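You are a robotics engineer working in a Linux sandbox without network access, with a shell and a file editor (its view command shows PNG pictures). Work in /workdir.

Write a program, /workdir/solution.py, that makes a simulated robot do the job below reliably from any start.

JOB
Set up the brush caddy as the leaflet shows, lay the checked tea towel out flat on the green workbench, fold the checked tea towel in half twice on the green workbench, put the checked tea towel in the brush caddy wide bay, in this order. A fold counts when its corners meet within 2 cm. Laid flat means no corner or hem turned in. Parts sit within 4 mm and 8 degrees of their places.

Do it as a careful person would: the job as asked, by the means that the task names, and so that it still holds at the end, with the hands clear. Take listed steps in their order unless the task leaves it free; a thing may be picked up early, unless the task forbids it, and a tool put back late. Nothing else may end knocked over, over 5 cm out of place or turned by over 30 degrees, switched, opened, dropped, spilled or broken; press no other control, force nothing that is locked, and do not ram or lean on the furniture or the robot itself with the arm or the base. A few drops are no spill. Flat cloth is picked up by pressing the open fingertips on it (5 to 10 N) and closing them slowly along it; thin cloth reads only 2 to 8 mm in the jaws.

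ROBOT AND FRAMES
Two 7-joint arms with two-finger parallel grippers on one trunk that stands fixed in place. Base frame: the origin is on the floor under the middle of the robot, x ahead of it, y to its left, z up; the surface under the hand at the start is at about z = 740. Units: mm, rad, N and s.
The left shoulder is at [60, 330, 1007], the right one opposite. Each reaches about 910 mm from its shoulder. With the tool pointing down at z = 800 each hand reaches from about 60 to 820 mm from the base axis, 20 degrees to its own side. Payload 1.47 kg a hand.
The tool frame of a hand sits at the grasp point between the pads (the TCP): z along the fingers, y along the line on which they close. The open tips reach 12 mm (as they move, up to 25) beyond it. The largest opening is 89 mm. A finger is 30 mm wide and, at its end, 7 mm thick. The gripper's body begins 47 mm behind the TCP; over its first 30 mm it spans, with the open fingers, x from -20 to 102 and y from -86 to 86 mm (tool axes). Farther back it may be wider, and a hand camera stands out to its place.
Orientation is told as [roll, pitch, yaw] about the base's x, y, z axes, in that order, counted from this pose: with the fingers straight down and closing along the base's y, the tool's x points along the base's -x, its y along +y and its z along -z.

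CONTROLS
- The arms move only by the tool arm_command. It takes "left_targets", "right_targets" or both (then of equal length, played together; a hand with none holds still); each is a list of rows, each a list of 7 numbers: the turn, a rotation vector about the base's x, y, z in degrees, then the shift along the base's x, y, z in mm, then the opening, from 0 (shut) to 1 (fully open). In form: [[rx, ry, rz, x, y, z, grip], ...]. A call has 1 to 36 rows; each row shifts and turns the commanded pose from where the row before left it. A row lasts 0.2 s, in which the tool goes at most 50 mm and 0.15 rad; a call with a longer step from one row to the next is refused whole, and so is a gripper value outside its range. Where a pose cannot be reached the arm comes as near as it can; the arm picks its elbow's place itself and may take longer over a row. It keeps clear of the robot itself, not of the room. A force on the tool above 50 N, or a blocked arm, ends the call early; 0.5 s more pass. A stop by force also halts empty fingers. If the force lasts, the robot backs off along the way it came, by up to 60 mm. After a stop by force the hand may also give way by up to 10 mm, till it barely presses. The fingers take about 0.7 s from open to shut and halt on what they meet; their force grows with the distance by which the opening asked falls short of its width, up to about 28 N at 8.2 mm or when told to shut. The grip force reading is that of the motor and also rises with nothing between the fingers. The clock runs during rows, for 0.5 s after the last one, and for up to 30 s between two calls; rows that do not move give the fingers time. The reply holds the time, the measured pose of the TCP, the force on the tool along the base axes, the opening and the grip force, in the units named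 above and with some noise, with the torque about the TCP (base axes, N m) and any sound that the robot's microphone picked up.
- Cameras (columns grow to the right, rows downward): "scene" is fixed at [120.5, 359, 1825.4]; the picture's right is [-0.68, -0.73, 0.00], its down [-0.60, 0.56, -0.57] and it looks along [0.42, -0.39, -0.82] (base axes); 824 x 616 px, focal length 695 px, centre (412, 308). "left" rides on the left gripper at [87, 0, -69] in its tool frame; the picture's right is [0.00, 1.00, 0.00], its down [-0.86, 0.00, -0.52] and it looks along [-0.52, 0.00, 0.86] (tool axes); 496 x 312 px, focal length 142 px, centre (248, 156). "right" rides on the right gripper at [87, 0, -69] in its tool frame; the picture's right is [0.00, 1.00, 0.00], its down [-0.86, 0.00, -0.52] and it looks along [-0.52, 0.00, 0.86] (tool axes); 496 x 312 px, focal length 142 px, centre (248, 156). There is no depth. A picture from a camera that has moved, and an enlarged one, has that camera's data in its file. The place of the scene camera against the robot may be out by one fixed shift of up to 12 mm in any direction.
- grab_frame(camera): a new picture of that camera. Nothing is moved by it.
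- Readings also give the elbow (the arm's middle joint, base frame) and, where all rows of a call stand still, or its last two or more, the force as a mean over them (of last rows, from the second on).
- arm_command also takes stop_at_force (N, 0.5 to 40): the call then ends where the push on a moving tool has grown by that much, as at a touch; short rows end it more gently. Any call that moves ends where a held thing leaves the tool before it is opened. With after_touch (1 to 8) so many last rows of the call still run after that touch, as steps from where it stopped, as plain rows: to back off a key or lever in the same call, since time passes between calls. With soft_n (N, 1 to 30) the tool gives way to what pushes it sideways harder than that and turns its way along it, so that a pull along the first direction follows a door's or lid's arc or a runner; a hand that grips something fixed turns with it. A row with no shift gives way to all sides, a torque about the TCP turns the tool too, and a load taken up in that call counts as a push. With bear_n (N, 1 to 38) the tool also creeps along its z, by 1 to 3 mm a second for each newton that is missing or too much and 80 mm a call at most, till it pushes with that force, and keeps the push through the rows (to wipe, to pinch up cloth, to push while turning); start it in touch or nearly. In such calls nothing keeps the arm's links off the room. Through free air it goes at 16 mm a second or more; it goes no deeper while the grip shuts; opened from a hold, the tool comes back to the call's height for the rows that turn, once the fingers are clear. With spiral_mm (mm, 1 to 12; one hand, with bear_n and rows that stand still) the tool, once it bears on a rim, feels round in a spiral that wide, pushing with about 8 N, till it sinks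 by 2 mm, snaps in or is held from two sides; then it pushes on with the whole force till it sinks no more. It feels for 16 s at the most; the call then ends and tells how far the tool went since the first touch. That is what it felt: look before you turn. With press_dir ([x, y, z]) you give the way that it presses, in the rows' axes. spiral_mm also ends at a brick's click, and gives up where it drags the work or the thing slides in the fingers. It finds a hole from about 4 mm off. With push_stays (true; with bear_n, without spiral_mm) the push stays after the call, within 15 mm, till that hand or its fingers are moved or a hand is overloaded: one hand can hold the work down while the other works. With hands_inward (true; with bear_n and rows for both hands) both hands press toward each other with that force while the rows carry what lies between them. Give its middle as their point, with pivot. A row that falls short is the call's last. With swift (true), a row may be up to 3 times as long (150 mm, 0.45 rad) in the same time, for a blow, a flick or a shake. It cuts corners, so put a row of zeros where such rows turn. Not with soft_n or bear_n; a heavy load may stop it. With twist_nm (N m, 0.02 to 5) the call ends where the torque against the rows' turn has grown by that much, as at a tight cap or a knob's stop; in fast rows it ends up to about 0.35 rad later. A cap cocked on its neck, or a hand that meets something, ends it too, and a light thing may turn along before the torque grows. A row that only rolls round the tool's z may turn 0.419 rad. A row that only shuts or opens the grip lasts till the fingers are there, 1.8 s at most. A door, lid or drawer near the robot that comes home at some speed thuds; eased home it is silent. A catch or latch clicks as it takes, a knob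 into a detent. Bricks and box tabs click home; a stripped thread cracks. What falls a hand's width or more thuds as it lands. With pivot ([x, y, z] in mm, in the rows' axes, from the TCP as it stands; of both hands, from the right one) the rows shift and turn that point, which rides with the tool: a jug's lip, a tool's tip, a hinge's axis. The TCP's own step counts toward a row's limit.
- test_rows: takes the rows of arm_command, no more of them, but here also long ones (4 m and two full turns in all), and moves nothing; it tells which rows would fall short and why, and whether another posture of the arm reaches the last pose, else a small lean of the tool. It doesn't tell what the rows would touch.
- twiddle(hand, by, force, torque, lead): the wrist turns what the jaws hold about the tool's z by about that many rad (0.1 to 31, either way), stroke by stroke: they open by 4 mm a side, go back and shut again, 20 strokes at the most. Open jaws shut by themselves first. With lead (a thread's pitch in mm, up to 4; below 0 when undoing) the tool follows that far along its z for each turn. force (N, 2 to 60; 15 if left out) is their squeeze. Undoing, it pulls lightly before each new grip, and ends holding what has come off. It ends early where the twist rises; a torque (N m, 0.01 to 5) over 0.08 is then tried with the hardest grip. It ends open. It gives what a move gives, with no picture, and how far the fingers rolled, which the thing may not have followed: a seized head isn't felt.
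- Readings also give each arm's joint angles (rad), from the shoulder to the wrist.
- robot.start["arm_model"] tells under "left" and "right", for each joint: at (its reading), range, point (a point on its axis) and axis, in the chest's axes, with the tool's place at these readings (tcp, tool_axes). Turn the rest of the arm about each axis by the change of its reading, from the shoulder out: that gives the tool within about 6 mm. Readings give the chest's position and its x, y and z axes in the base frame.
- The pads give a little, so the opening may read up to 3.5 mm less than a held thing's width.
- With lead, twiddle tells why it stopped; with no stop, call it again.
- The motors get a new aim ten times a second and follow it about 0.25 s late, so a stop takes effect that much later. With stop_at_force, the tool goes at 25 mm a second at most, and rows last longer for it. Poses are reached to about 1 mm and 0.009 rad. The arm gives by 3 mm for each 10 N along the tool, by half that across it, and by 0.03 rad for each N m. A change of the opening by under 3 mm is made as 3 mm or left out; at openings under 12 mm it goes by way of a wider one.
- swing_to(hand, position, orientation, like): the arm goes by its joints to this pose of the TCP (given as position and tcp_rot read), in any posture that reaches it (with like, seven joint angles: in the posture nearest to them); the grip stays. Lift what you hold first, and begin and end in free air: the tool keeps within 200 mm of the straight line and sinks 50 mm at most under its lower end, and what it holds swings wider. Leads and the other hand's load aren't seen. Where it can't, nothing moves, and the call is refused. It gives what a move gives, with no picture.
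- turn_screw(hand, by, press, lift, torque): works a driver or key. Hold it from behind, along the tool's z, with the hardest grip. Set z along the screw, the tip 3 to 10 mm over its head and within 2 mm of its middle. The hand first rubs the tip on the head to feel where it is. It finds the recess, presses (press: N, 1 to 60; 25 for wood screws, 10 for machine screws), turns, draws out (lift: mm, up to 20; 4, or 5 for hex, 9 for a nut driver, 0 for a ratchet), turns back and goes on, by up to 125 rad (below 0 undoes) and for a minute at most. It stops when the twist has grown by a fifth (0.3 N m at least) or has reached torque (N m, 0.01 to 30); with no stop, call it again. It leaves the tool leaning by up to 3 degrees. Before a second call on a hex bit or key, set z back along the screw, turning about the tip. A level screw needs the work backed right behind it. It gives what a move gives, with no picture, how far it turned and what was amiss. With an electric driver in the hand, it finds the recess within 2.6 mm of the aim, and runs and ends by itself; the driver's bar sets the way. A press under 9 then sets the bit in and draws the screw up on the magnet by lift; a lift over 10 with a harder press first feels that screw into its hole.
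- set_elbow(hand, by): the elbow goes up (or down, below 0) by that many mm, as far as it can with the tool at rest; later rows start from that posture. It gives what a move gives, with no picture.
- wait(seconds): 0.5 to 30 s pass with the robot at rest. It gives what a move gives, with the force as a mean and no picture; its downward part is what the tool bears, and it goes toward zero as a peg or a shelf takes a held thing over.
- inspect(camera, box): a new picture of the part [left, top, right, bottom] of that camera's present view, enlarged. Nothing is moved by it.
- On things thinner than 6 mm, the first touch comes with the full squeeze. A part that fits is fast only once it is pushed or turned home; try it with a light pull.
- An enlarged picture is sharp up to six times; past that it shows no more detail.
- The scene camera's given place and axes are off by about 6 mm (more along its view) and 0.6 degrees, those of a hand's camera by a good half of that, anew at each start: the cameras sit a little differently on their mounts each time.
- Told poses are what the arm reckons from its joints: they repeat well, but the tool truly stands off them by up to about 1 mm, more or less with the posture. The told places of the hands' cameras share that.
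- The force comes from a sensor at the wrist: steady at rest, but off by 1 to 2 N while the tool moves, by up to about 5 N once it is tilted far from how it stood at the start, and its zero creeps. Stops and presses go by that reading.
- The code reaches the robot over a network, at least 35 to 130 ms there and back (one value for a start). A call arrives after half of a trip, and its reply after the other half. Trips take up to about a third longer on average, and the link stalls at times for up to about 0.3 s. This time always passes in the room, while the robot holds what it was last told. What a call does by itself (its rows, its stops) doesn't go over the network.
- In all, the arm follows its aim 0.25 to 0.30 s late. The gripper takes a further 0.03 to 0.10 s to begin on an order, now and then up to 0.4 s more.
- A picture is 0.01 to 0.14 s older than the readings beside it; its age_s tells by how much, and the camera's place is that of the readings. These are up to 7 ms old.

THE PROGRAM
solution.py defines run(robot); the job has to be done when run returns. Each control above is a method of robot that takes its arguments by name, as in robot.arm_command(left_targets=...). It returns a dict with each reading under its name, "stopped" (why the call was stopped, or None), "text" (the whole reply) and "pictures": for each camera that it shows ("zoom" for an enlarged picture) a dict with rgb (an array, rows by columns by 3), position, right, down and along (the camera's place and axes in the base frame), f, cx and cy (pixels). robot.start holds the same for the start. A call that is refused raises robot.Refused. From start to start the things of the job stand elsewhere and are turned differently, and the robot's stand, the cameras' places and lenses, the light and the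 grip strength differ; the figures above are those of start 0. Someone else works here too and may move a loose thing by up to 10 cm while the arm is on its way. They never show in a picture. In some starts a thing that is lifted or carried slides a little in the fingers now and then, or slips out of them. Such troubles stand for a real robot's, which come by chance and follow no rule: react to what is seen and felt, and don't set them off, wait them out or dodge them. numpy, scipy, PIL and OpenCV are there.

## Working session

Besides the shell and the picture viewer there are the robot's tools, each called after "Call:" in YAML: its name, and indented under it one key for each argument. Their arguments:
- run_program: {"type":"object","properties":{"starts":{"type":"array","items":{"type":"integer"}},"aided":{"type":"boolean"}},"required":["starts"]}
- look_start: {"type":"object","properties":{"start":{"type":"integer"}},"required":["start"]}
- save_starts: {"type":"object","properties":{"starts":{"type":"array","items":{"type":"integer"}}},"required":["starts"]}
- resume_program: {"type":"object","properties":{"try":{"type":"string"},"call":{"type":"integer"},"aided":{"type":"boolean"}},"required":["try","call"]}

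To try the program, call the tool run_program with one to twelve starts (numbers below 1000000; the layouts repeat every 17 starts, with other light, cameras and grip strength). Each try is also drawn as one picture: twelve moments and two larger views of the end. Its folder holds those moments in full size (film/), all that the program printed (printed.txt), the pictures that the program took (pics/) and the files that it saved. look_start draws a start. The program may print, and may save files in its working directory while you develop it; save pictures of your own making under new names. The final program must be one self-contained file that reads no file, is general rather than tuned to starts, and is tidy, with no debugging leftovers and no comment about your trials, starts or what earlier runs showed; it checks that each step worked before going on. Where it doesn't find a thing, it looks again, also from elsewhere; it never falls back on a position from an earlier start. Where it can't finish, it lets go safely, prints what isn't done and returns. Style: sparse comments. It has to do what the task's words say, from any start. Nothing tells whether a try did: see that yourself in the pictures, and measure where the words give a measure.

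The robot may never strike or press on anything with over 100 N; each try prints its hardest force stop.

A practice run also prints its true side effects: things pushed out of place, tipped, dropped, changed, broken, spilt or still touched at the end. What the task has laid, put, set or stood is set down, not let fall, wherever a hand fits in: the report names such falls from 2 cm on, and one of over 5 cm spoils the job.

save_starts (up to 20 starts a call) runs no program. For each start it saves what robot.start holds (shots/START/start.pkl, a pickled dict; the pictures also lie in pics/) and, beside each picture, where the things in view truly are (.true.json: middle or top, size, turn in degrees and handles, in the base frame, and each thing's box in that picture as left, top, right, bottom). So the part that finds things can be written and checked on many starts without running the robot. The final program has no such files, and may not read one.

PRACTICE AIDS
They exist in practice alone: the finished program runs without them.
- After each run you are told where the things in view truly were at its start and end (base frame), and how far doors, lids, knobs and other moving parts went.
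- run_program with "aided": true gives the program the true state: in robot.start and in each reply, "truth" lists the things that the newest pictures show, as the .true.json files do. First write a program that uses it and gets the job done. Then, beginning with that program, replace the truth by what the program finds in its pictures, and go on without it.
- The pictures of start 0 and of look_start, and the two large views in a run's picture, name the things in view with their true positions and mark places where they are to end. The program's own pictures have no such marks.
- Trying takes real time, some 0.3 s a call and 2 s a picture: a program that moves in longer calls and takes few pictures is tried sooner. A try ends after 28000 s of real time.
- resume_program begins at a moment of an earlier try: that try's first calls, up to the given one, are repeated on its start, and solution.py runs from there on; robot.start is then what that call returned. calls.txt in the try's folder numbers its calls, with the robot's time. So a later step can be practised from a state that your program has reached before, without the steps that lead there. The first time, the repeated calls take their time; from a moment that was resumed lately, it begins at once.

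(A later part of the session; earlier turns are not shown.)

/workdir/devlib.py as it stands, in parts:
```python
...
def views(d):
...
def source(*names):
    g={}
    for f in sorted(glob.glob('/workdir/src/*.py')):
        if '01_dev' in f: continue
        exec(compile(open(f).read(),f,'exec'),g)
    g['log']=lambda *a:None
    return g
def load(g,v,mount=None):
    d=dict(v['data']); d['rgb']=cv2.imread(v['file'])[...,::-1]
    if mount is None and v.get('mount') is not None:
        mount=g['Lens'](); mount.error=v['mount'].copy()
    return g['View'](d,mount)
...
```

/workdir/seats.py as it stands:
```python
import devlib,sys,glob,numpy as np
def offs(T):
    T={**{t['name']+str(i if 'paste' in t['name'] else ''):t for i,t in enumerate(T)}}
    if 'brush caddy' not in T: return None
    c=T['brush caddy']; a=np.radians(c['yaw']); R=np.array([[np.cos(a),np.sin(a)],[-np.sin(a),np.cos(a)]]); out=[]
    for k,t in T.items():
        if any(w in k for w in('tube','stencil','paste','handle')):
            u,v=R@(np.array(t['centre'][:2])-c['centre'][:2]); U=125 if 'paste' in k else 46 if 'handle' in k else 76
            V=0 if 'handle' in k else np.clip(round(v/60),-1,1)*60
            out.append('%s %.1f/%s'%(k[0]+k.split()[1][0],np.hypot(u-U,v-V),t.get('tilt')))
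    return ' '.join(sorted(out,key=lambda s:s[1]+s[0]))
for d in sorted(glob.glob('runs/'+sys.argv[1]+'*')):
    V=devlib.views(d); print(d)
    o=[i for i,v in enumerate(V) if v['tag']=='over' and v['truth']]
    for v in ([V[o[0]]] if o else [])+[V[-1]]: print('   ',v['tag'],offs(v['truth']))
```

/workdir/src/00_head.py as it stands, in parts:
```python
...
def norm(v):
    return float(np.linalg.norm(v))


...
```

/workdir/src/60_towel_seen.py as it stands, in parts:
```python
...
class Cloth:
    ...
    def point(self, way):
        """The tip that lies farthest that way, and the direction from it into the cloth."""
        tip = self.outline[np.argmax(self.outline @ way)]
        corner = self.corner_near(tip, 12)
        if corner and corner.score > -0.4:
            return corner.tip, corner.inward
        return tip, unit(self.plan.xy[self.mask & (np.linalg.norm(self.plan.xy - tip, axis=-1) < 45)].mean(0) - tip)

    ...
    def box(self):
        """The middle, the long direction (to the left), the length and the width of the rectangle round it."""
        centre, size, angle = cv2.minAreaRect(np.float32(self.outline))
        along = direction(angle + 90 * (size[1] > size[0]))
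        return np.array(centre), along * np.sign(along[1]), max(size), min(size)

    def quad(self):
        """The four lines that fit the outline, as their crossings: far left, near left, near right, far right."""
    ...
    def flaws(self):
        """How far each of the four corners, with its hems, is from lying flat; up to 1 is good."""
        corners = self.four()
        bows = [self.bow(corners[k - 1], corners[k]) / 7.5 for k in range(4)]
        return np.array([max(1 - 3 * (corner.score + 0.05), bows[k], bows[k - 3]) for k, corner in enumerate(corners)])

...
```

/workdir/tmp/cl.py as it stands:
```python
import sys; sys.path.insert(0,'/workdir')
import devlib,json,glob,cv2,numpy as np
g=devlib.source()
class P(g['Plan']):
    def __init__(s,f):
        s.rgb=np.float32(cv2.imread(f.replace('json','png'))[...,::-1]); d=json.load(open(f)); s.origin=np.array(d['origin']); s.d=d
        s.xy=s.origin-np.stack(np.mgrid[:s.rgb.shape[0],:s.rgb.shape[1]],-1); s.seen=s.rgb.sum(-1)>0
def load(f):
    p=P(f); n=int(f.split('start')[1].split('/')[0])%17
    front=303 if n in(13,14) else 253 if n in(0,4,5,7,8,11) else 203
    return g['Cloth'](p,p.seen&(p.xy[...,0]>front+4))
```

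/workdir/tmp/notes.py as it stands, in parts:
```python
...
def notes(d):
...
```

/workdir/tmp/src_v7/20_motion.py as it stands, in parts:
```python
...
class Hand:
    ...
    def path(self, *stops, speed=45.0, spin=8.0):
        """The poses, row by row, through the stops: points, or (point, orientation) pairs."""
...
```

View /workdir/tmp/m.png

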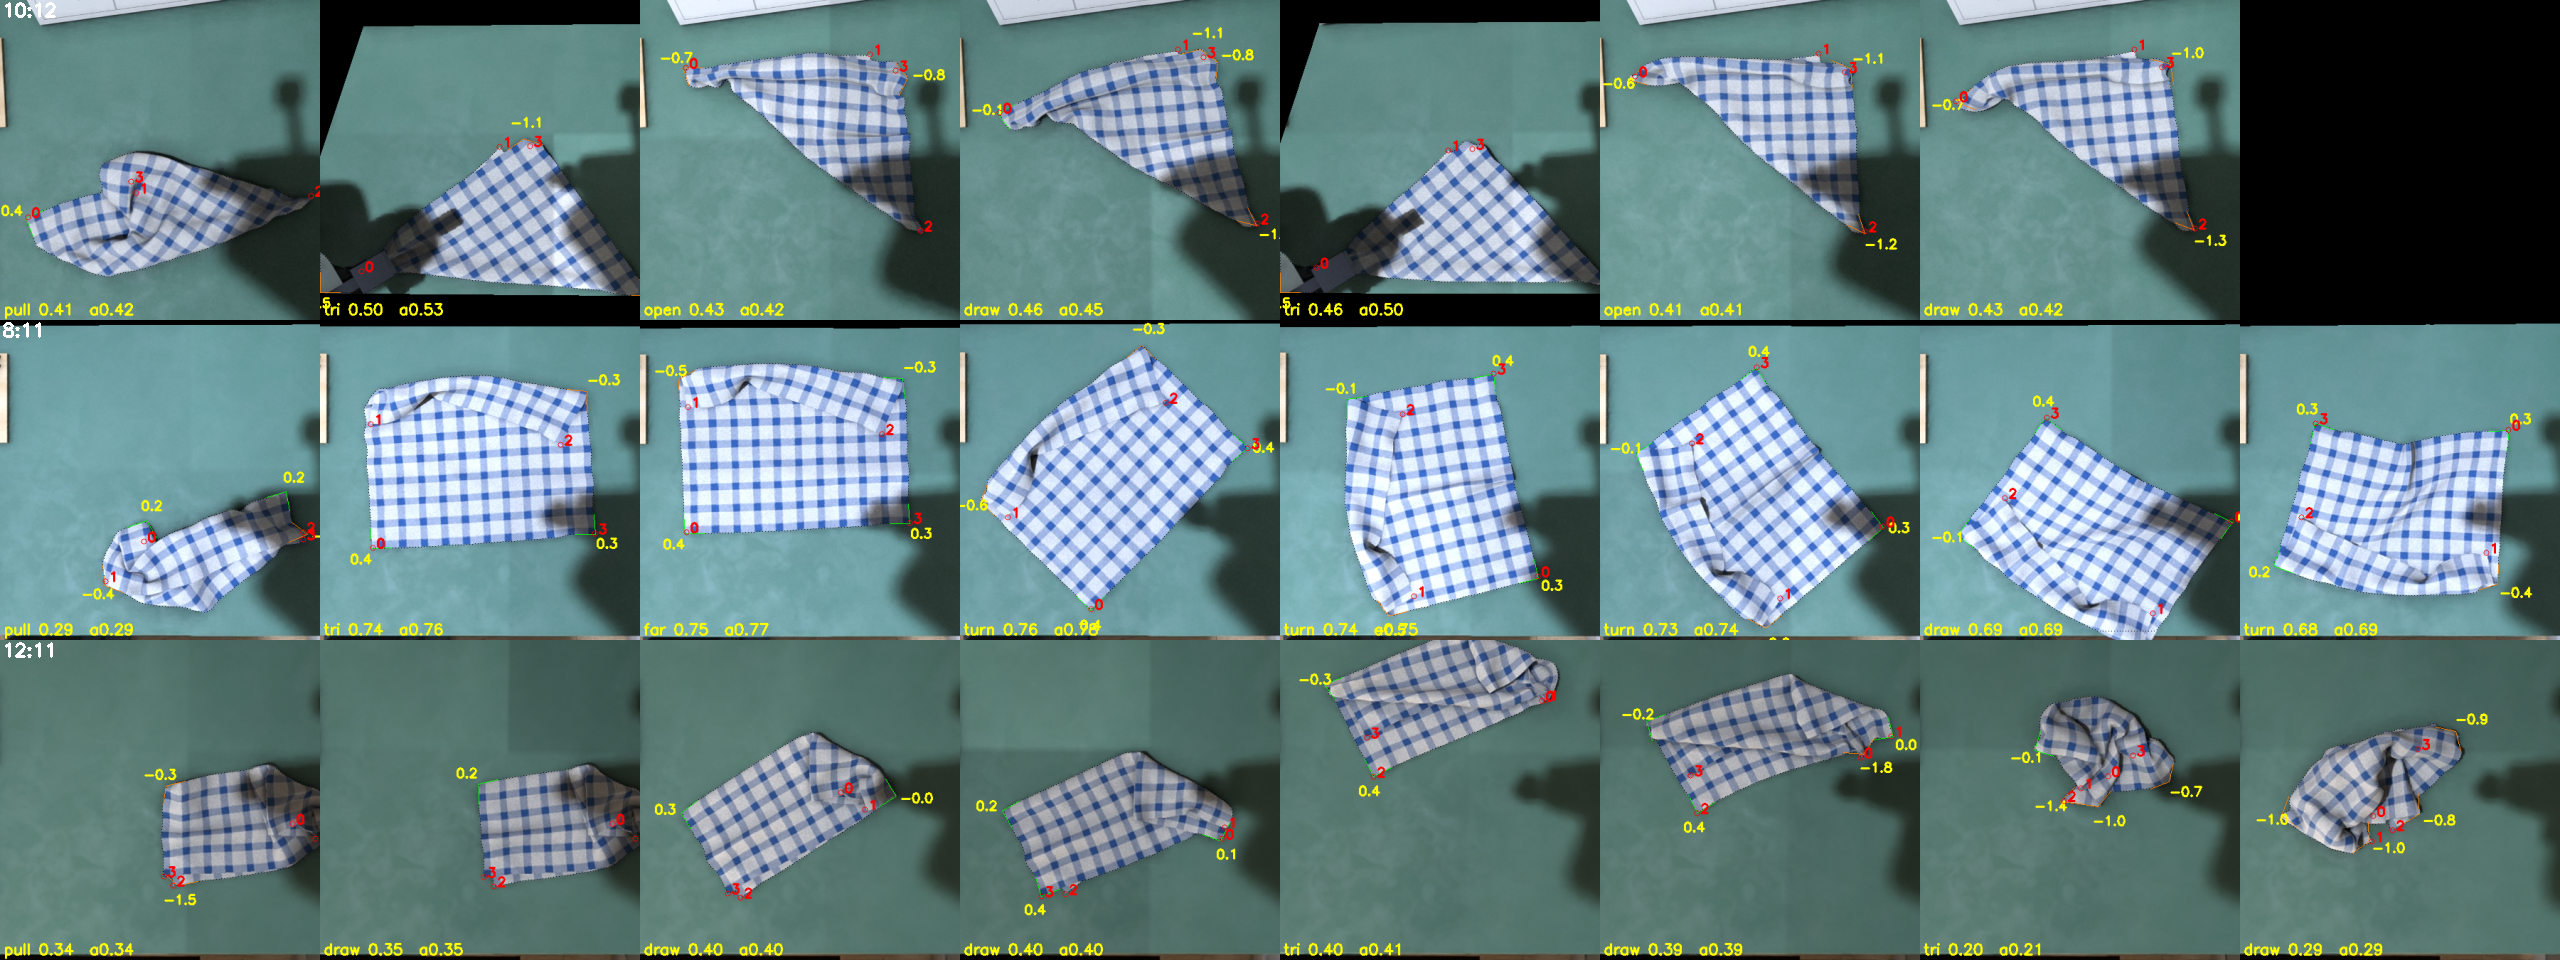

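```bash
cd /workdir; grep -n "RIM\b\|FLOOR\b\|SLOT" src/35_things.py | head; sed -n '/^class Handle/,/^class /p' src/35_things.py | head -70; grep -E "^(MOVE|PICK|PUT|RIM|MOMENT|SHORT|PRESS|TROUBLE|PROUD)" runs/087_start10/log.txt | sed -n '/MOVE handle/,$p' | cut -c1-170 | head -90
```

```text
228:    BAY, SLOT, PEGS, HOLES = -55.0, 46.0, 76.0, 125.0
229:    FLOOR, PEG_TOP, RIM = 8.0, 22.0, 30.0
class Handle(Flat):
    """Given by the middle of its lower edge, which runs along its x."""
    name, width, upright, axis = "handle", 6.0, True, UP
    EDGES = joined(*[outline([(-95, v, 20), (-95, v, 50), (-50, v, 90), (50, v, 90), (95, v, 50), (95, v, 20)], 6) for v in (-3, 3)],
                   line(np.array([-50.0, -3, 90]), np.array([-50.0, 3, 90]), 3),
                   line(np.array([50.0, -3, 90]), np.array([50.0, 3, 90]), 3))
    SOLID = ((0, 0, 95, 4, 55), (0, 0, 88, 4, 72), (0, 0, 70, 4, 90))
    SAMPLES = (("busy", grid(np.linspace(-47, 47, 9), 0, 95)), ("busy", grid(np.linspace(-30, 30, 5), 0, 57)),
               ("wood", grid([-85, -60, 60, 85], 0, [25, 50])), ("wood", grid(np.linspace(-45, 45, 5), 0, 90)),
               ("not busy", grid([-70, -60, 60, 70], 0, 95)))
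    YAWS = range(0, 180, 3)

    @property
    def centre(self):
        return self.point([0, 0, 0])

    @property
    def floor(self):
        return self.centre[2]

    def frames(self):
        return [turn(UP, self.yaw + spin) for spin in (0, 180)]

    def holds(self):
        return [(abs(u) / 30 + (pitch / 12) ** 2, np.array([u, 0, 90 - 6.0]) - (TIP - 6) * tool(0, pitch)[:, 2], tool(0, pitch))
                for pitch in (0, 10, -10, 20, -20) for u in (0, 30, -30)]

    def hull(self):
        return self.point(np.vstack([grid(np.linspace(-95, 95, 17), [-3, 3], [0, 50]), grid([-50, 50], [-3, 3], 90)]))

    def standing(self, on, foot):
        return Handle(*on.point(foot)[:2], on.yaw + 90, foot[2])

    def moved(self, p, R):
        x, y, z = p + R @ self.centre
        return Handle(x, y, heading(R @ at(direction(self.yaw), 0)), z - BENCH)


HANDLE = Handle(0, 0, 0)


MOVE handle right 6.73 33
PICK handle 0.89 [-0.5, -0.3, 0.0] [0.0, 0.0, 100.0] miss [-0.7, -0.7, -1.3] tilt 0 yaw -90.0
PUT handle 0.79 [-0.3, -0.8] 0.31 miss [0.6, -0.5, -2.0] tilt 1 yaw -178.0
MOMENT 3 [-3.0, 6.0, -4.0]
RIM [0.1, 0.1, 30.6] [-0.1, 0.0, -0.0] -0.04
MOMENT 3 [-2.0, 5.0, -3.0]
MOMENT 6 [-4.0, 2.0, -1.0]
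MOMENT 9 [0.0, 8.0, 0.0]
SHORT [1.7, 0.4, 19.9]
PRESS [1.9, 0.9, 19.4]
TROUBLE the handle does not go in
MOVE handle right 7.64 33
PICK handle 0.94 [-0.9, -0.3, 0.1] [0.0, 0.0, 100.0] miss [-1.2, -0.3, -1.3] tilt 0 yaw -90.0
PUT handle 0.74 [-0.3, -0.3] 0.17 miss [12.0, 0.2, -4.2] tilt 12 yaw -177.0
MOMENT 3 [3.0, -1.0, 1.0]
RIM [8.7, 7.2, 66.6] [-0.0, -0.0, 0.0] 0.03
MOMENT 3 [2.0, -1.0, 0.0]
RIM [8.6, 5.5, 67.1] [0.0, -0.0, 0.0] 0.05
MOMENT 3 [2.0, 3.0, 1.0]
RIM [8.3, 8.8, 66.0] [0.0, 0.0, 0.0] -0.02
MOMENT 3 [2.0, 3.0, 1.0]
RIM [8.7, 3.9, 67.1] [0.0, -0.0, 0.0] 0.01
MOMENT 3 [2.0, 4.0, 1.0]
RIM [8.7, 9.5, 59.4] [-0.0, 0.0, 0.0] -0.01
MOMENT 3 [-3.0, 1.0, 0.0]
RIM [8.5, 2.6, 59.7] [-0.0, 0.0, -0.0] -0.02
MOMENT 3 [-2.0, 9.0, 1.0]
RIM [8.8, 11.7, 31.0] [-0.0, 0.1, 0.0] -0.07
MOMENT 3 [0.0, 3.0, 0.0]
RIM [10.2, 11.7, 30.9] [0.0, 0.0, 0.0] -0.04
MOMENT 3 [0.0, 0.0, 1.0]
RIM [11.5, 11.5, 30.7] [0.0, 0.1, 0.0] -0.06
MOMENT 3 [-1.0, 3.0, 0.0]
RIM [12.7, 11.5, 30.5] [0.0, 0.1, 0.0] -0.07
SHORT [15.0, 12.5, 27.2]
PUT handle 0.72 [1.9, 0.1] -0.69 miss [12.8, 0.9, -4.1] tilt 12 yaw -177.0
MOMENT 3 [-1.0, -2.0, -1.0]
RIM [1.0, 1.0, 31.6] [-0.0, 0.0, 0.0] -0.05
MOMENT 3 [1.0, 1.0, 0.0]
RIM [2.2, 0.7, 31.3] [-0.0, 0.1, 0.0] -0.07
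MOMENT 3 [-2.0, -3.0, 0.0]
RIM [3.4, 0.3, 30.6] [-0.0, -0.0, 0.0] 0.04
MOMENT 3 [-1.0, -2.0, 0.0]
RIM [2.5, 0.6, 30.7] [-0.0, -0.0, 0.0] 0.02
MOMENT 3 [0.0, -3.0, 0.0]
RIM [1.4, 0.4, 30.7] [0.0, 0.0, 0.0] -0.01
MOMENT 3 [-2.0, -5.0, -1.0]
RIM [2.5, -0.1, 29.0] [-0.0, 0.0, 0.0] -0.04
MOMENT 3 [-3.0, -2.0, 0.0]
RIM [3.9, -0.5, 27.6] [-0.0, 0.0, 0.0] -0.0
MOMENT 3 [1.0, 0.0, 0.0]
RIM [4.8, 0.1, 28.0] [0.0, 0.0, -0.0] -0.04
MOMENT 3 [-2.0, -4.0, 1.0]
RIM [6.8, -0.3, 26.7] [-0.0, 0.0, 0.0] -0.02
MOMENT 3 [-2.0, 1.0, 1.0]
RIM [7.9, -0.3, 26.3] [-0.0, 0.1, 0.0] -0.08
SHORT [9.4, -0.2, 22.9]
PUT handle 0.8 [1.9, -1.4] 0.22 miss [10.2, -0.2, -4.6] tilt 14 yaw -179.0
MOMENT 3 [-2.0, -1.0, 1.0]
RIM [1.1, 0.3, 26.1] [0.0, 0.0, 0.0] -0.02
MOMENT 3 [-4.0, -2.0, 1.0]
RIM [2.3, 0.4, 25.4] [-0.1, 0.0, -0.0] -0.05
MOMENT 3 [-3.0, -3.0, 1.0]
RIM [3.4, -0.3, 25.0] [-0.2, 0.0, 0.0] -0.03
MOMENT 3 [-3.0, -2.0, 0.0]
RIM [4.6, 0.2, 24.1] [0.0, 0.0, 0.0] -0.01
MOMENT 3 [-2.0, -1.0, 0.0]
RIM [5.8, -0.1, 22.8] [-0.0, 0.0, 0.0] -0.02
MOMENT 3 [0.0, 1.0, 0.0]
RIM [7.6, 0.4, 22.5] [0.0, -0.0, 0.0] 0.01
MOMENT 3 [-7.0, 6.0, 3.0]
MOMENT 6 [1.0, 0.0, 0.0]
RIM [6.6, 0.2, 22.8] [0.0, 0.0, 0.0] -0.01
MOMENT 3 [0.0, -3.0, 0.0]
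MOMENT 6 [0.0, -4.0, 0.0]
RIM [7.6, -0.2, 20.2] [0.0, 0.1, -0.0] -0.06
MOMENT 3 [-10.0, 1.0, -3.0]
RIM [8.9, 0.4, 22.0] [-0.0, 0.0, -0.0] -0.01
MOMENT 3 [1.0, -3.0, 0.0]
MOMENT 6 [-2.0, -3.0, 0.0]
RIM [10.4, 0.5, 20.1] [-0.0, 0.0, -0.0] -0.0
SHORT [12.1, 0.4, 17.2]
PRESS [12.5, 0.9, 16.9]
TROUBLE the handle does not go in
MOVE handle right 7.1 33
PICK handle 0.9 [-1.0, -0.7, 0.0] [0.0, 0.0, 100.0] miss [-1.4, -1.4, -1.6] tilt 0 yaw -90.0
PUT handle 0.7 [0.1, -0.4] 0.21 miss [-1.5, 0.3, -2.2] tilt 0 yaw -178.0
MOMENT 3 [2.0, -2.0, 0.0]
RIM [0.5, 0.2, 22.2] [-0.0, -0.1, -0.0] 0.07
MOMENT 3 [1.0, 1.0, 0.0]
```

```bash
cd /workdir; grep -E "^(MOVE|PICK|PUT|RIM|SHORT|PRESS|TROUBLE|PROUD)" runs/087_start10/log.txt | sed -n '/MOVE handle/,$p' | cut -c1-120 | awk '/^RIM/{printf "%s%s%s%s ", $2,$3,$4,$NF; next}{print}' | sed -n '12,60p'; echo; for s in 1 2 4 5 7 8 9 11 12 13 16; do echo "== $s"; grep -E "^(MOVE|PUT|RIM|SHORT|PRESS|TROUBLE|PROUD)" runs/087_start$s/log.txt | sed -n '/MOVE handle/,/PROUD/p' | cut -c1-100 | tr '\n' '|' | cut -c1-900; echo; done
```

```text
[1.0,1.0,31.6]-0.05 [2.2,0.7,31.3]-0.07 [3.4,0.3,30.6]0.04 [2.5,0.6,30.7]0.02 [1.4,0.4,30.7]-0.01 [2.5,-0.1,29.0]-0.04 [3.9,-0.5,27.6]-0.0 [4.8,0.1,28.0]-0.04 [6.8,-0.3,26.7]-0.02 [7.9,-0.3,26.3]-0.08 SHORT [9.4, -0.2, 22.9]
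PUT handle 0.8 [1.9, -1.4] 0.22 miss [10.2, -0.2, -4.6] tilt 14 yaw -179.0
[1.1,0.3,26.1]-0.02 [2.3,0.4,25.4]-0.05 [3.4,-0.3,25.0]-0.03 [4.6,0.2,24.1]-0.01 [5.8,-0.1,22.8]-0.02 [7.6,0.4,22.5]0.01 [6.6,0.2,22.8]-0.01 [7.6,-0.2,20.2]-0.06 [8.9,0.4,22.0]-0.01 [10.4,0.5,20.1]-0.0 SHORT [12.1, 0.4, 17.2]
PRESS [12.5, 0.9, 16.9]
TROUBLE the handle does not go in
MOVE handle right 7.1 33
PICK handle 0.9 [-1.0, -0.7, 0.0] [0.0, 0.0, 100.0] miss [-1.4, -1.4, -1.6] tilt 0 yaw -90.0
PUT handle 0.7 [0.1, -0.4] 0.21 miss [-1.5, 0.3, -2.2] tilt 0 yaw -178.0
[0.5,0.2,22.2]0.07 SHORT [-0.1, 0.2, 9.1]
PRESS [0.1, 0.8, 8.3]
TROUBLE the handle does not go in
MOVE handle right 8.03 33
PICK handle 0.89 [-0.7, -0.2, 0.1] [0.0, 0.0, 100.0] miss [-1.5, -0.9, -1.5] tilt 0 yaw -91.0
PUT handle 0.72 [-1.6, -0.7] 0.63 miss [-5.2, 0.5, 9.3] tilt 9 yaw -179.0
[0.3,-0.0,26.3]-0.12 [1.7,-0.3,26.5]-0.08 [2.7,-0.1,25.7]-0.19 [3.9,0.4,26.3]-0.11 [5.4,0.3,26.0]-0.15 [7.1,0.2,25.6]-0.17 [8.2,0.4,26.6]-0.15 [9.8,0.7,26.3]-0.07 [10.8,0.6,25.9]-0.12 [12.4,0.7,26.4]-0.05 SHORT [14.9, 0.7, 20.8]
PUT handle 0.66 [-0.0, -0.1] -0.12 miss [-5.9, 0.2, 9.3] tilt 8 yaw -178.0
[0.7,0.2,24.5]-0.08 [1.8,0.2,23.8]-0.25 [3.1,0.0,24.4]-0.19 [4.5,0.2,24.5]-0.06 [5.9,-0.1,23.9]-0.13 [7.9,0.8,24.5]-0.09 [9.0,0.2,23.6]-0.15 [9.9,0.5,23.5]-0.27 [11.7,0.2,24.1]-0.13 [13.0,0.1,23.7]-0.06 SHORT [14.3, 0.5, 20.6]
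PUT handle 0.74 [2.6, 0.5] -0.38 miss [-4.5, -0.4, 8.8] tilt 8 yaw -178.0
[0.6,0.4,39.9]0.03 [0.4,-0.9,30.8]-0.01 [1.4,-1.6,24.8]-0.03 [2.6,-1.3,24.5]-0.18 [4.8,-1.6,24.2]-0.2 [5.9,-1.6,23.7]-0.17 [7.4,-1.0,23.3]-0.19 [8.4,-1.2,24.6]-0.13 [10.0,-1.1,23.5]-0.17 [11.2,-1.1,23.8]-0.07 SHORT [12.9, -0.9, 20.9]
PUT handle 0.76 [0.9, -1.0] 0.22 miss [-5.2, -0.7, 8.9] tilt 8 yaw -178.0
[-0.3,0.0,29.0]0.04 [-1.2,0.0,31.2]0.04 [-3.0,0.0,33.9]-0.02 [-2.7,-4.5,34.0]0.02 [-3.3,1.2,31.0]-0.03 [-2.0,1.3,32.0]-0.04 [-0.9,1.8,31.6]0.03 [-1.5,1.0,30.8]0.0 [-2.9,1.2,30.9]0.02 [-4.3,1.8,33.4]-0.01 SHORT [-4.6, 16.6, 20.0]
PRESS [-4.3, 16.8, 19.9]
TROUBLE the handle does not go in
MOVE handle right 7.85 33
PICK handle 0.93 [-0.5, -0.7, 0.0] [0.0, 0.0, 100.0] miss [-0.9, -1.0, -1.4] tilt 0 yaw -91.0
PUT handle 0.74 [0.1, -0.1] 0.2 miss [-2.3, -0.4, 3.4] tilt 4 yaw -178.0
[-0.2,0.6,21.4]0.06 [-2.1,0.6,21.3]0.03 [-2.9,0.7,21.1]-0.05 [-2.9,0.8,21.3]0.06 [-3.5,0.7,21.1]0.1 SHORT [-3.2, 0.4, 7.6]
PRESS [-3.1, 0.9, 7.2]
TROUBLE the handle does not go in
MOVE handle right 7.69 33
PICK handle 0.56 [-0.6, 1.3, -0.0] [0.0, 0.0, 100.0] miss [2.5, -0.2, -2.1] tilt 0 yaw -91.0
PUT handle 0.74 [-0.3, -0.2] 0.08 miss [1.5, -0.3, -3.1] tilt 0 yaw -178.0
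[-0.8,-0.4,21.2]-0.18 SHORT [1.3, -0.1, 7.1]
PRESS [1.8, 0.2, 6.7]
TROUBLE the handle does not go in
MOVE handle right 7.18 33
PICK handle 0.88 [-0.6, -0.7, 0.0] [0.0, 0.0, 100.0] miss [-1.1, -0.8, -1.5] tilt 0 yaw -88.0
PUT handle 0.73 [-0.4, -0.3] 0.17 miss [0.0, 0.0, -1.3] tilt 0 yaw -178.0
SHORT [-0.6, -0.6, 6.1]
PRESS [1.0, 0.5, 6.0]
TROUBLE the handle does not go in
MOVE handle right 7.86 33
PICK handle 0.89 [-0.9, -0.6, 0.0] [0.0, 0.0, 100.0] miss [-0.6, -1.1, -1.4] tilt 0 yaw -89.0
PUT handle 0.71 [-0.0, -0.7] 0.19 miss [-7.0, -0.4, 10.3] tilt 10 yaw -178.0
[0.3,-0.2,31.4]0.02 [-0.7,0.1,34.1]-0.03 [-1.4,3.1,33.1]0.23 [-1.0,-0.8,29.3]-0.15 [-0.3,-0.9,28.2]-0.15 [0.6,-1.3,28.4]-0.13 [2.5,-1.6,28.0]-0.21 [4.1,-1.5,28.2]-0.21 [5.4,-1.5,28.1]-0.18 [6.8,-1.4,28.1]-0.17 SHORT [9.3, -1.0, 23.0]
PUT handle 0.74 [0.8, -0.9] -0.24 miss [-6.1, -0.6, 8.5] tilt 8 yaw -178.0
[0.2,-0.3,24.5]-0.12 [1.6,-0.3,24.2]-0.11 [3.2,-0.2,23.8]-0.22 [4.3,-0.1,24.4]-0.19 [5.6,-0.1,24.2]-0.19 [7.1,-0.5,24.4]-0.13 [8.6,-0.7,24.5]-0.04 [10.2,-0.5,24.1]-0.11 [11.2,-0.3,24.3]-0.09 [12.9,-0.2,24.3]-0.06 SHORT [14.3, -0.0, 21.6]
PUT handle 0.78 [0.8, -0.2] 0.08 miss [-6.7, -0.2, 9.1] tilt 8 yaw -178.0
[0.2,-0.2,24.3]-0.12 [1.3,-0.2,24.6]-0.15 [3.0,-0.3,24.0]-0.16 [4.1,-0.4,24.4]-0.11 [5.9,-0.3,25.1]-0.12 [7.0,-0.3,24.6]-0.17 [8.5,-0.3,24.3]-0.17 [9.7,-0.5,24.9]-0.1 [11.8,-0.4,24.5]-0.02 [12.8,-0.3,24.6]-0.01 SHORT [14.3, 0.2, 21.6]

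== 1
MOVE handle right 7.96 33|PUT handle 0.71 [2.3, -0.3] 0.26 miss [-2.3, 0.6, 2.7] tilt 2 yaw 177.0|RIM [-0.2, -0.5, 24.8] [-0.1, -0.0, 0.0] 0.03|RIM [-1.6, -0.0, 24.6] [-0.0, -0.0, -0.0] 0.04|RIM [-3.4, 0.1, 24.9] [-0.0, -0.0, 0.0] 0.05|RIM [-4.6, 0.4, 24.3] [-0.1, 0.0, 0.0] 0.0|SHORT [-5.5, 0.7, 3.3]|PROUD [0.2, 0.5]|

== 2
MOVE handle right 8.38 33|PUT handle 0.81 [0.7, 0.7] -0.05 miss [0.3, -0.5, -0.3] tilt 0 yaw 176.0|SHORT [-0.3, 0.8, -0.4]|PROUD [0.9, 0.9]|

== 4
MOVE handle right 7.83 33|PUT handle 0.92 [-0.2, -0.4] 0.04 miss [-0.5, -0.1, -0.8] tilt 0 yaw -177.0|SHORT [-0.2, 0.3, -1.1]|PROUD [0.3, 0.3]|

== 5
MOVE handle right 6.35 33|PUT handle 0.81 [-1.0, -0.9] 0.21 miss [-1.4, 0.1, -1.8] tilt 0 yaw -177.0|SHORT [0.4, -0.1, -2.2]|PROUD [0.1, 0.3]|

== 7
MOVE handle right 8.45 33|PUT handle 0.64 [0.6, 0.2] 0.01 miss [0.5, -0.0, -1.3] tilt 1 yaw 178.0|RIM [-0.5, -0.4, 21.9] [-0.1, 0.2, 0.0] -0.21|SHORT [1.4, -0.3, -1.1]|PROUD [1.1, 1.0]|

== 8
MOVE handle right 8.73 33|PUT handle 0.74 [-0.6, 0.6] 0.13 miss [0.4, 1.6, -1.5] tilt 0 yaw -176.0|SHORT [0.1, 0.2, 15.6]|PRESS [2.2, 0.3, 10.5]|TROUBLE the handle does not go in|MOVE handle right 8.04 33|PUT handle 0.73 [-0.3, 0.6] -0.1 miss [-0.3, 1.1, -0.2] tilt 0 yaw -177.0|RIM [1.1, -0.2, 31.5] [0.0, -0.0, -0.0] 0.04|RIM [-1.0, -0.3, 23.8] [-0.1, 0.3, 0.0] -0.32|SHORT [0.3, -0.1, -0.2]|PROUD [0.5, 0.8]|

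== 9
MOVE handle right 7.83 33|PUT handle 0.75 [-0.4, -0.4] -0.04 miss [-0.1, 0.7, -1.5] tilt 0 yaw -180.0|RIM [0.2, -0.2, 29.6] [0.0, 0.1, 0.0] -0.12|RIM [1.6, -0.2, 22.9] [-0.1, -0.0, -0.0] 0.03|SHORT [0.4, 0.3, -1.7]|PROUD [0.4, 0.6]|

== 11
MOVE handle right 8.8 33|PUT handle 0.79 [-0.2, 0.4] -0.05 miss [0.7, 0.5, -0.6] tilt 0 yaw -177.0|SHORT [0.2, -0.2, -0.2]|PROUD [0.6, 0.4]|

== 12
MOVE handle right 8.8 33|PUT handle 0.73 [-3.1, 1.7] 0.42 miss [-0.6, -0.3, -1.8] tilt 0 yaw 180.0|SHORT [0.2, -0.1, -1.6]|PROUD [0.5, 0.6]|

== 13
MOVE handle right 8.19 33|PUT handle 0.88 [-0.0, 0.4] 0.03 miss [-3.2, -0.4, 0.2] tilt 0 yaw 177.0|RIM [-0.0, -0.5, 24.2] [0.0, -0.1, 0.0] -0.13|RIM [-1.0, -0.1, 23.6] [-0.0, -0.2, -0.0] -0.15|SHORT [-2.9, 0.3, -0.1]|PROUD [0.3, 0.5]|

== 16
MOVE handle right 5.62 33|PUT handle 0.7 [1.6, -0.8] 0.25 miss [10.5, -0.9, 0.6] tilt 1 yaw -179.0|RIM [-0.0, -0.1, 33.2] [-0.1, -0.0, -0.0] 0.03|RIM [-0.2, -1.3, 32.1] [0.0, 0.0, -0.1] -0.05|RIM [1.1, -1.4, 31.9] [-0.0, 0.0, -0.1] -0.05|RIM [2.5, -1.4, 32.2] [-0.1, 0.0, -0.1] -0.04|RIM [3.9, -2.0, 32.4] [-0.1, 0.0, 0.0] -0.0|RIM [5.3, -2.0, 32.7] [-0.1, 0.1, -0.1] -0.08|RIM [7.1, -1.8, 32.0] [-0.0, 0.1, -0.1] -0.07|RIM [8.1, -1.4, 31.5] [-0.1, -0.1, -0.1] 0.12|RIM [7.3, -1.8, 32.7] [-0.0, 0.0, 0.0] -0.02|RIM [8.5, -1.4, 32.6] [-0.1, 0.0, -0.1] -0.0|SHORT [12.7, -0.8, 1.9]|PROUD [-2.2, -2.0]|
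```

```bash
cd /workdir; cat tmp/br.py; python3 seats.py 087; grep -E "^(CHECK .* brush|CENTRE)" runs/087_start16/log.txt | cut -c1-150; grep -A14 CENTRE runs/087_start16/log.txt | cut -c1-150 | head -40
```

```text
import sys; sys.path.insert(0,'/workdir')
import devlib,numpy as np
def rel(T,name):
    T={t['name']:t for t in T}
    if 'brush caddy' not in T or name not in T: return None
    c=T['brush caddy']; a=np.radians(c['yaw']); R=np.array([[np.cos(a),np.sin(a)],[-np.sin(a),np.cos(a)]]); t=T[name]
    u,v=R@(np.array(t['centre'][:2])-c['centre'][:2]); return (round(u-76,1),round(v-np.clip(round(v/60),-1,1)*60,1),round(t['centre'][2]-740,1),t.get('tilt'))
for spec in sys.argv[2].split():
    s,col=spec.split(':'); V=devlib.views('/workdir/runs/%s_start%s'%(sys.argv[1],s)); last=None; print(spec)
    for v in V:
        if not v['truth']: continue
        r=rel(v['truth'],col+' stencil brush')
        if r and abs(r[0])<15 and (last is None or np.abs(np.array(r[:3])-last[:3]).max()>0.35): print('  ',round(v['clock']),v['tag'],[float(x) for x in r if x is not None],'tube',[float(x) for x in (rel(v['truth'],col+' tube') or ()) if x is not None]); last=np.array(r[:3])
runs/087_start1
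    over ch 0.4/0 bs 1.1/0 ps 0.8/0 ps 1.6/0 ps 1.9/0 rs 0.1/0 ys 2.0/0 bt 0.3/180 rt 0.1/0 yt 1.1/0
    close ch 1.1/0 bs 1.1/0 ps 0.8/0 ps 1.9/0 ps 1.9/0 rs 1.3/0 ys 2.1/0 bt 0.3/180 rt 1.0/0 yt 1.1/0
runs/087_start10
    over ch 0.8/0 bs 1.3/0 ps 1.2/0 ps 0.2/0 ps 2.2/0 rs 23.9/23 ys 84.5/80 bt 1.3/0 rt 9.5/15 yt 79.5/94
     ch 0.0/0 bs 1.0/0 ps 1.4/0 ps 1.0/0 ps 1.0/0 rs 23.5/24 ys 82.8/80 bt 1.0/0 rt 9.5/16 yt 78.1/94
runs/087_start11
    over ch 0.6/0 bs 2.3/0 ps 2.0/0 ps 2.2/0 ps 3.3/0 rs 0.3/0 ys 1.5/0 bt 1.4/0 rt 1.5/0 yt 1.5/0
     ch 1.7/0 bs 1.0/0 ps 0.7/0 ps 2.0/0 ps 2.1/0 rs 2.5/0 ys 1.3/0 bt 1.6/0 rt 1.6/0 yt 1.3/0
runs/087_start12
    over ch 1.0/0 bs 2.0/0 ps 1.4/0 ps 1.0/0 ps 1.0/0 rs 2.0/0 ys 2.8/0 bt 1.4/0 rt 0.0/0 yt 1.0/0
     ch 1.0/0 bs 2.0/0 ps 1.4/0 ps 1.0/0 ps 1.0/0 rs 1.0/0 ys 1.0/0 bt 1.4/0 rt 0.0/0 yt 1.0/0
runs/087_start13
    over ch 0.4/0 bs 1.5/0 ps 0.6/0 ps 0.6/0 ps 0.6/0 rs 2.9/0 ys 1.0/0 bt 0.3/0 rt 0.1/0 yt 1.0/0
    over ch 0.6/0 bs 0.3/0 ps 1.2/0 ps 0.6/0 ps 1.0/0 rs 0.1/0 ys 0.1/0 bt 0.3/0 rt 0.9/0 yt 0.1/0
runs/087_start16
    over ch 0.2/0 bs 1.2/0 ps 0.8/0 ps 2.3/0 ps 0.2/0 rs 4.4/6 ys 0.7/0 bt 0.7/0 rt 0.3/0 yt 0.7/0
    over ch 1.0/0 bs 4.7/0 ps 1.1/0 ps 2.3/0 ps 1.0/0 rs 4.5/8 ys 1.0/0 bt 0.7/0 rt 1.1/0 yt 1.0/0
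runs/087_start2
    over ch 0.2/0 bs 1.3/0 ps 0.8/0 ps 1.0/0 ps 1.4/0 rs 0.4/0 ys 0.4/0 bt 0.6/180 rt 1.1/0 yt 0.4/0
    over ch 1.2/0 bs 1.3/0 ps 0.8/0 ps 0.8/0 ps 2.3/0 rs 1.1/0 ys 1.2/0 bt 0.4/180 rt 0.4/0 yt 0.4/0
runs/087_start4
    over ch 0.6/0 bs 0.1/0 ps 0.4/0 ps 0.6/0 ps 1.0/0 rs 2.3/0 ys 0.1/0 bt 0.1/0 rt 0.3/0 yt 0.1/0
    over ch 0.4/0 bs 1.1/0 ps 0.6/0 ps 1.5/0 ps 1.0/0 rs 2.3/0 ys 1.0/0 bt 0.1/0 rt 0.9/0 yt 1.0/0
runs/087_start5
    over ch 0.6/0 bs 1.1/0 ps 1.2/0 ps 1.6/0 ps 1.7/0 rs 2.0/0 ys 2.3/0 bt 0.1/0 rt 0.3/0 yt 0.9/0
    close ch 0.8/0 bs 2.6/0 ps 3.4/0 ps 1.5/0 ps 1.0/0 rs 3.2/0 ys 0.9/0 bt 1.8/0 rt 0.4/0 yt 1.5/0
runs/087_start7
    over ch 1.4/0 bs 0.4/0 ps 1.4/0 ps 1.9/0 ps 1.1/0 rs 4.4/0 ys 1.0/0 bt 0.6/0 rt 0.3/0 yt 0.7/0
    close ch 1.2/0 bs 1.2/0 ps 0.8/0 ps 1.3/0 ps 1.0/0 rs 1.1/0 ys 1.0/0 bt 0.3/0 rt 0.3/0 yt 1.0/0
runs/087_start8
    over ch 0.2/0 bs 2.5/0 ps 0.9/0 ps 2.2/0 ps 0.7/0 rs 1.2/0 ys 1.5/0 bt 1.1/180 rt 1.2/0 yt 0.4/0
     ch 0.8/0 bs 3.1/0 ps 1.1/0 ps 1.6/0 ps 1.3/0 rs 0.4/0 ys 0.9/0 bt 0.6/180 rt 0.4/0 yt 1.4/0
runs/087_start9
    over ch 0.0/0 bs 2.2/0 ps 1.0/0 ps 2.2/0 ps 1.0/0 rs 2.2/0 ys 1.0/0 bt 0.0/0 rt 1.4/0 yt 0.0/180
    over ch 0.0/0 bs 1.4/0 ps 2.0/0 ps 1.0/0 ps 1.0/0 rs 1.4/0 ys 1.0/0 bt 0.0/0 rt 1.0/0 yt 0.0/180
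CHECK blue brush 0.72 [1.6, -2.2, 2.4] [1.0, -1.1, 100.0] miss [0.0, 0.2, -0.4] tilt 0 yaw -137.0
CHECK yellow brush 0.61 [0.8, -1.2, 2.0] [0.8, -1.2, 100.0] miss [1.4, -0.5, -0.1] tilt 0 yaw -122.0
CHECK red brush 0.69 [-3.6, -1.6, -2.6] [-1.8, -0.9, 100.0] miss [3.5, 1.3, -0.5] tilt 0 yaw -91.0
CHECK blue brush 0.53 [0.8, -1.8, -0.6] [0.2, 0.7, 100.0] miss [-2.4, 0.3, -2.9] tilt 0 yaw -137.0
CHECK yellow brush 0.53 [-0.2, -0.1, -1.6] [0.7, 0.9, 100.0] miss [-2.4, 0.1, -2.9] tilt 0 yaw -121.0
CHECK red brush 0.33 [1.5, -4.3, 0.9] [1.6, 1.8, 100.0] miss [-3.5, 4.9, -2.9] tilt 6 yaw -91.0
CHECK blue brush 0.57 [1.7, -2.1, 0.3] [0.2, 0.5, 100.0] miss [-3.0, 0.9, -2.5] tilt 0 yaw -137.0
CHECK yellow brush 0.57 [0.9, 0.5, -0.9] [-0.2, -0.5, 100.0] miss [-3.0, 0.6, -2.5] tilt 0 yaw -121.0
CHECK red brush 0.35 [-3.5, -2.2, -0.6] [0.4, 2.3, 100.0] miss [-4.0, 5.2, -2.5] tilt 6 yaw -91.0
CENTRE blue brush [1.9, -1.8, 0.0]
CENTRE red brush [-3.3, -0.7, 0.0]
CENTRE blue brush [1.9, -1.8, 0.0]
   . 446.2 rt583 r 1 [275.4, -325.6, 1023.7] y-156 l10 j3 3.0 F [0.2, -0.3, 0.0] g 0.0 22.8  
   . 448.2 rt585 r 7 [360.7, -440.0, 1097.5] y160 l0 j3 2.6 F [0.5, -0.4, 0.1] g 0.0 22.8  
   . 449.4 rt586 r 0 [360.0, -439.0, 1096.9] y160 l0 j3 2.8 F [0.4, -0.2, 0.2] g 0.0 22.0 {'elbow': [-3.053, 0.569, 2.833, 2.157, -0.164, 1.529, 0.182
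CARRY 850.0 14.23
   . 454.0 rt591 l 15 [281.9, -198.5, 926.3] y120 l0 j3 0.4 F [0.1, -0.3, 0.0] g 28.8 0.1  
   . 455.6 rt592 l 1 [280.2, -199.2, 926.5] y120 l0 j3 0.4 F [-0.1, 0.0, -0.1] g 28.8 0.0  
   . 458.1 rt594 l 2 [281.4, -198.6, 878.0] y120 l0 j3 0.4 F [0.1, 0.4, 0.0] g 28.8 0.1 {'stop_at_force': 4} 
   . 459.6 rt596 l 3 [281.3, -198.7, 878.5] y120 l0 j3 0.4 F [0.2, 0.0, 0.9] g 16.6 22.0  
   . 460.6 rt598 l 2 [279.3, -197.3, 879.4] y120 l0 j3 0.4 F [0.2, 0.0, -0.2] g 16.6 21.8  
   . 462.1 rt600 l 4 [279.0, -197.1, 878.7] y120 l0 j3 0.4 F [0.1, -0.2, 0.2] g 16.6 22.0 {'stop_at_force': 2} stopped in row 4 (left hand): the force
   . 463.6 rt603 l 3 [278.9, -197.1, 878.5] y120 l0 j3 0.4 F [-0.1, -0.2, -0.1] g 28.5 0.0  
   . 464.6 rt604 l 2 [279.5, -196.8, 926.2] y120 l0 j3 0.4 F [0.4, 0.1, -0.2] g 28.5 0.0  
CENTRE red brush [-3.3, -0.7, 0.0]
   . 465.6 rt605 l 1 [279.1, -197.1, 966.1] y120 l0 j3 0.4 F [0.4, -0.2, -0.1] g 28.5 0.2  
   . 469.9 rt611 l 15 [360.1, 439.1, 1095.9] y-160 l0 j3 -0.3 F [0.0, 0.1, 0.1] g 28.5 0.0  
CARRY 850.0 14.37
   . 472.1 rt614 r 7 [395.1, -194.8, 925.6] y-165 l0 j3 2.6 F [0.3, -0.6, 0.0] g 28.8 0.1  
   . 472.9 rt615 r 0 [395.7, -195.2, 926.7] y-165 l0 j3 2.6 F [0.3, -0.7, 0.0] g 28.8 0.0 {'elbow': [-2.236, 0.36, 2.644, 2.478, -0.202, 0.991, 0.288]
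   . 473.7 rt615 r 1 [395.3, -193.7, 926.6] y-165 l0 j3 2.6 F [0.2, -0.4, 0.2] g 28.8 0.0  
   . 475.2 rt618 r 2 [396.0, -194.5, 913.9] y-165 l0 j3 2.6 F [0.3, -0.6, 0.5] g 28.8 0.1 {'stop_at_force': 4} stopped in row 1 (right hand): the forc
   . 476.4 rt620 r 3 [395.9, -194.5, 914.0] y-165 l0 j3 2.6 F [0.3, -0.5, 0.3] g 28.8 0.4  
   . 477.4 rt621 r 2 [395.1, -194.7, 961.6] y-165 l0 j3 2.6 F [0.6, -0.5, -0.5] g 28.8 0.1  
   . 478.9 rt623 r 5 [278.7, -164.1, 984.5] y-143 l10 j3 2.8 F [0.7, -0.7, -0.2] g 28.8 0.1  
   . 480.1 rt625 r 0 [278.8, -164.1, 984.2] y-143 l10 j3 2.9 F [0.3, -0.5, -0.1] g 28.8 0.1 {'elbow': [-2.142, 0.923, 2.861, 2.724, -0.271, 1.157, 0.2
ROOM caddy 0.46 [337.6, -120.5] 271.9 [0.6, -1.1]
   . 481.2 rt626 r 1 [278.7, -164.1, 984.2] y-143 l10 j3 2.9 F [0.4, -0.2, 0.0] g 24.0 0.1  
   . 486.0 rt632 r 20 [332.9, 31.9, 964.6] y2 l0 j3 1.9 F [0.5, -0.5, -0.3] g 24.0 0.1  
```

```bash
cd /workdir; cat devlib.py; cat > tmp/off.py <<'E'
import sys,glob,pickle; sys.path.insert(0,'/workdir')
import devlib,numpy as np
g=devlib.source()
def mk(d):
    r=g['Rod'].__new__(g['Rod']); r.__dict__.update(d); return r
rows=[]
for d in sorted(glob.glob('runs/087_*')+glob.glob('runs/079_*')+glob.glob('runs/077_*')):
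    V={}
    with open(d+'/views.pkl','rb') as f:
        while True:
            try: v=pickle.load(f); V[v['n']]=v
            except EOFError: break
    N={}
    with open(d+'/notes.pkl','rb') as f:
        while True:
            try: n=pickle.load(f)
            except EOFError: break
            if n['kind']=='check' and V[n['n']]['tag']=='over' and 'length' in n['seat']: N.setdefault(n['n'],[]).append((mk(n['seat']),mk(n['seen'])))
    for k,L in N.items():
        T={t['name']:t for t in V[k]['truth']}
        tubes={s.name.split()[0]:(e.head-s.head)[:2] for s,e in L if 'tube' in s.name}
        if len(tubes)<3 or 'brush caddy' not in T: continue
        c=T['brush caddy']; C=g['Caddy'](*c['centre'][:2],c['yaw'])
        tc=np.mean([(e.centre-s.centre)[:2] for s,e in L if 'tube' in s.name],0)
        for s,e in L:
            col=s.name.split()[0]
            if 'brush' not in s.name or col+' stencil brush' not in T: continue
            t=np.array(T[col+' stencil brush']['centre'][:2]); pegs=[C.point([76,v,0])[:2] for v in (-60,0,60)]
            true=t-min(pegs,key=lambda p:np.linalg.norm(p-t))
            if np.linalg.norm(true)>8: continue
            a=(e.head-s.head)[:2]
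            rows.append([np.linalg.norm(x-true) for x in (a,a-tubes[col],a-np.mean(list(tubes.values()),0),a-0.5*np.mean(list(tubes.values()),0),a-tc,0*a)])
R=np.array(rows); print(len(R)); print(np.sqrt((R**2).mean(0)).round(2),np.percentile(R,[90,97,100],axis=0).round(1))
E
python3 tmp/off.py
```

```text
import pickle,glob,os
def views(d):
    out=[]
    with open(d+'/views.pkl','rb') as f:
        while True:
            try: out.append(pickle.load(f))
            except EOFError: break
    files=sorted(glob.glob(d+'/pics/*.png'))
    files=[f for f in files if not os.path.basename(f).startswith('000_')]
    if len(files)==len(out):
        for v,f in zip(out,files): v['file']=f
    return out
import numpy as np,cv2
def source(*names):
    g={}
    for f in sorted(glob.glob('/workdir/src/*.py')):
        if '01_dev' in f: continue
        exec(compile(open(f).read(),f,'exec'),g)
    g['log']=lambda *a:None
    return g
def load(g,v,mount=None):
    d=dict(v['data']); d['rgb']=cv2.imread(v['file'])[...,::-1]
    if mount is None and v.get('mount') is not None:
        mount=g['Lens'](); mount.error=v['mount'].copy()
    return g['View'](d,mount)
def things(n):
    import json
    T={}
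    for f in glob.glob(f'/workdir/shots/{n%17}/pics/*.true.json'):
        for t in json.load(open(f))['things']: T[t['name']]=t
    return T
def survey_dirs():
    return sorted(glob.glob('/workdir/runs/02[45]_*'))
def truth(d):
    import json
    return json.load(open(d+'/truth.json'))
def draw(view,contours,im=None,col=(0,255,0),s=1):
    if im is None: im=cv2.resize(view.rgb[...,::-1],None,fx=s,fy=s,interpolation=cv2.INTER_CUBIC).copy()
    for p in view.project(contours[0]): cv2.circle(im,tuple(int(round(a)) for a in (p+0.5)*s-0.5),1,col,-1)
    return im
131
[1.09 1.09 1.15 1.08 1.18 1.97] [[1.5 1.4 1.4 1.3 1.5 3.2]
 [1.9 1.8 2.1 1.9 2.  4.4]
 [6.  6.  7.1 6.5 6.7 4.7]]
```

```bash
cd /workdir; cat > tmp/fm.py <<'E'
import sys; sys.path.insert(0,'/workdir/tmp')
from cl import *
norm=g['norm']
def sides(c):
    q=c.quad(); return np.array([norm(q[k]-q[(k+1)%4]) for k in range(4)])  # left, near, right, far
for d in sorted(sum([glob.glob(f'/workdir/runs/{r}_*') for r in sys.argv[1].split()],[])):
    fs=sorted(glob.glob(d+'/plan*.json')); labs=[json.load(open(f))['label'] for f in fs]
    for i,(f,l) in enumerate(zip(fs,labs)):
        if l in('fold1','fold2') and labs[i-1]!=l:
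            c=load(f); t=c.plan.d['truth']; D=None
            if t: C=np.array(t['own_corners']); D=np.sort(np.linalg.norm(C[:,None]-C,axis=-1)[np.triu_indices(4,1)]).round().astype(int)
            p=load(fs[i-1]) if i else None
            print(d.split('/')[-1],l,'box',np.round(c.box()[2:]).astype(int),'sides',sides(c).round().astype(int),'before',sides(p).round().astype(int) if p else '', 'fl',c.flaws().round(1),'true',None if D is None else (D[:2] if l=='fold1' else D[-1]))
E
python3 tmp/fm.py "077 079 082 084 085 086 087" 2>&1 | sort -k2,2 -s
```

```text
077_start14 fold1 box [322 151] sides [150 321 148 315] before [292 318 291 305] fl [0.5 3.8 1.3 0.3] true [ 6 20]
079_start0 fold1 box [321 151] sides [146 319 149 318] before [293 316 296 314] fl [0.5 0.3 0.3 0.5] true [6 9]
079_start13 fold1 box [325 158] sides [154 321 147 314] before [288 318 297 314] fl [1.4 1.4 0.5 0.9] true [11 31]
079_start14 fold1 box [321 152] sides [148 320 150 316] before [288 316 279 316] fl [0.4 0.4 0.4 0.4] true [3 5]
087_start1 fold1 box [304 163] sides [158 303 159 296] before [309 298 309 296] fl [0.5 0.4 0.4 0.5] true [ 7 15]
087_start10 fold1 box [322 151] sides [147 318 148 319] before [295 318 290 314] fl [0.5 0.5 0.5 0.5] true [60 60]
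087_start11 fold1 box [323 152] sides [148 321 149 317] before [296 320 290 315] fl [0.6 0.5 0.5 0.6] true [4 7]
087_start12 fold1 box [320 151] sides [146 319 150 316] before [290 317 290 313] fl [0.8 3.8 0.4 0.4] true [ 4 10]
087_start5 fold1 box [321 151] sides [147 319 148 316] before [291 319 292 310] fl [0.5 0.3 0.3 0.5] true [5 7]
087_start7 fold1 box [299 161] sides [156 299 157 294] before [311 295 312 294] fl [0.6 0.4 0.4 0.6] true [4 7]
087_start8 fold1 box [321 152] sides [147 320 149 316] before [291 318 294 315] fl [0.5 0.3 0.3 0.5] true [3 3]
077_start14 fold2 box [170 161] sides [146 160 175 149] before [312 148 321 143] fl [0.5 1.9 1.9 1.9] true 34
079_start0 fold2 box [171 169] sides [160 170 172 151] before [314 144 318 143] fl [0.5 0.8 3.8 2. ] true 31
079_start13 fold2 box [165 161] sides [159 163 166 148] before [310 149 322 144] fl [1.9 0.9 0.7 1. ] true 27
079_start14 fold2 box [171 164] sides [159 164 172 147] before [312 144 321 144] fl [0.3 0.5 3.8 1.8] true 27
082_start0 fold2 box [171 161] sides [160 161 172 144] before [314 144 318 144] fl [0.7 0.7 1.8 1.8] true 27
084_start0 fold2 box [172 159] sides [159 159 174 141] before [314 144 318 144] fl [0.6 0.6 1.6 1.6] true 27
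085_start0 fold2 box [162 157] sides [159 158 162 144] before [314 144 318 144] fl [0.4 0.5 1.7 0.8] true 19
086_start0 fold2 box [161 158] sides [158 157 161 145] before [314 144 318 144] fl [0.4 0.4 2.3 1.1] true 23
087_start1 fold2 box [168 166] sides [152 166 166 159] before [300 158 302 157] fl [0.9 0.4 1.2 1.2] true 81
087_start10 fold2 box [325  80] sides [ 75 322  68 315] before [148 315 142 321] fl [3.8 3.8 3.8 3.8] true 311
087_start11 fold2 box [330  92] sides [ 78 336  85 306] before [147 321 147 319] fl [1.5 3.8 3.8 3.8] true 319
087_start12 fold2 box [169 154] sides [156 153 169 146] before [316 149 319 145] fl [0.7 0.7 1.6 0.7] true 11
087_start5 fold2 box [321 188] sides [225 318  60 311] before [146 319 147 318] fl [2.9 3.9 3.9 3.8] true 318
087_start7 fold2 box [163 152] sides [150 161 151 157] before [295 156 298 154] fl [0.5 0.6 0.3 0.3] true 11
087_start8 fold2 box [320 187] sides [227 310  52 319] before [147 320 148 318] fl [2.3 3.1 3.8 3.8] true 308
```

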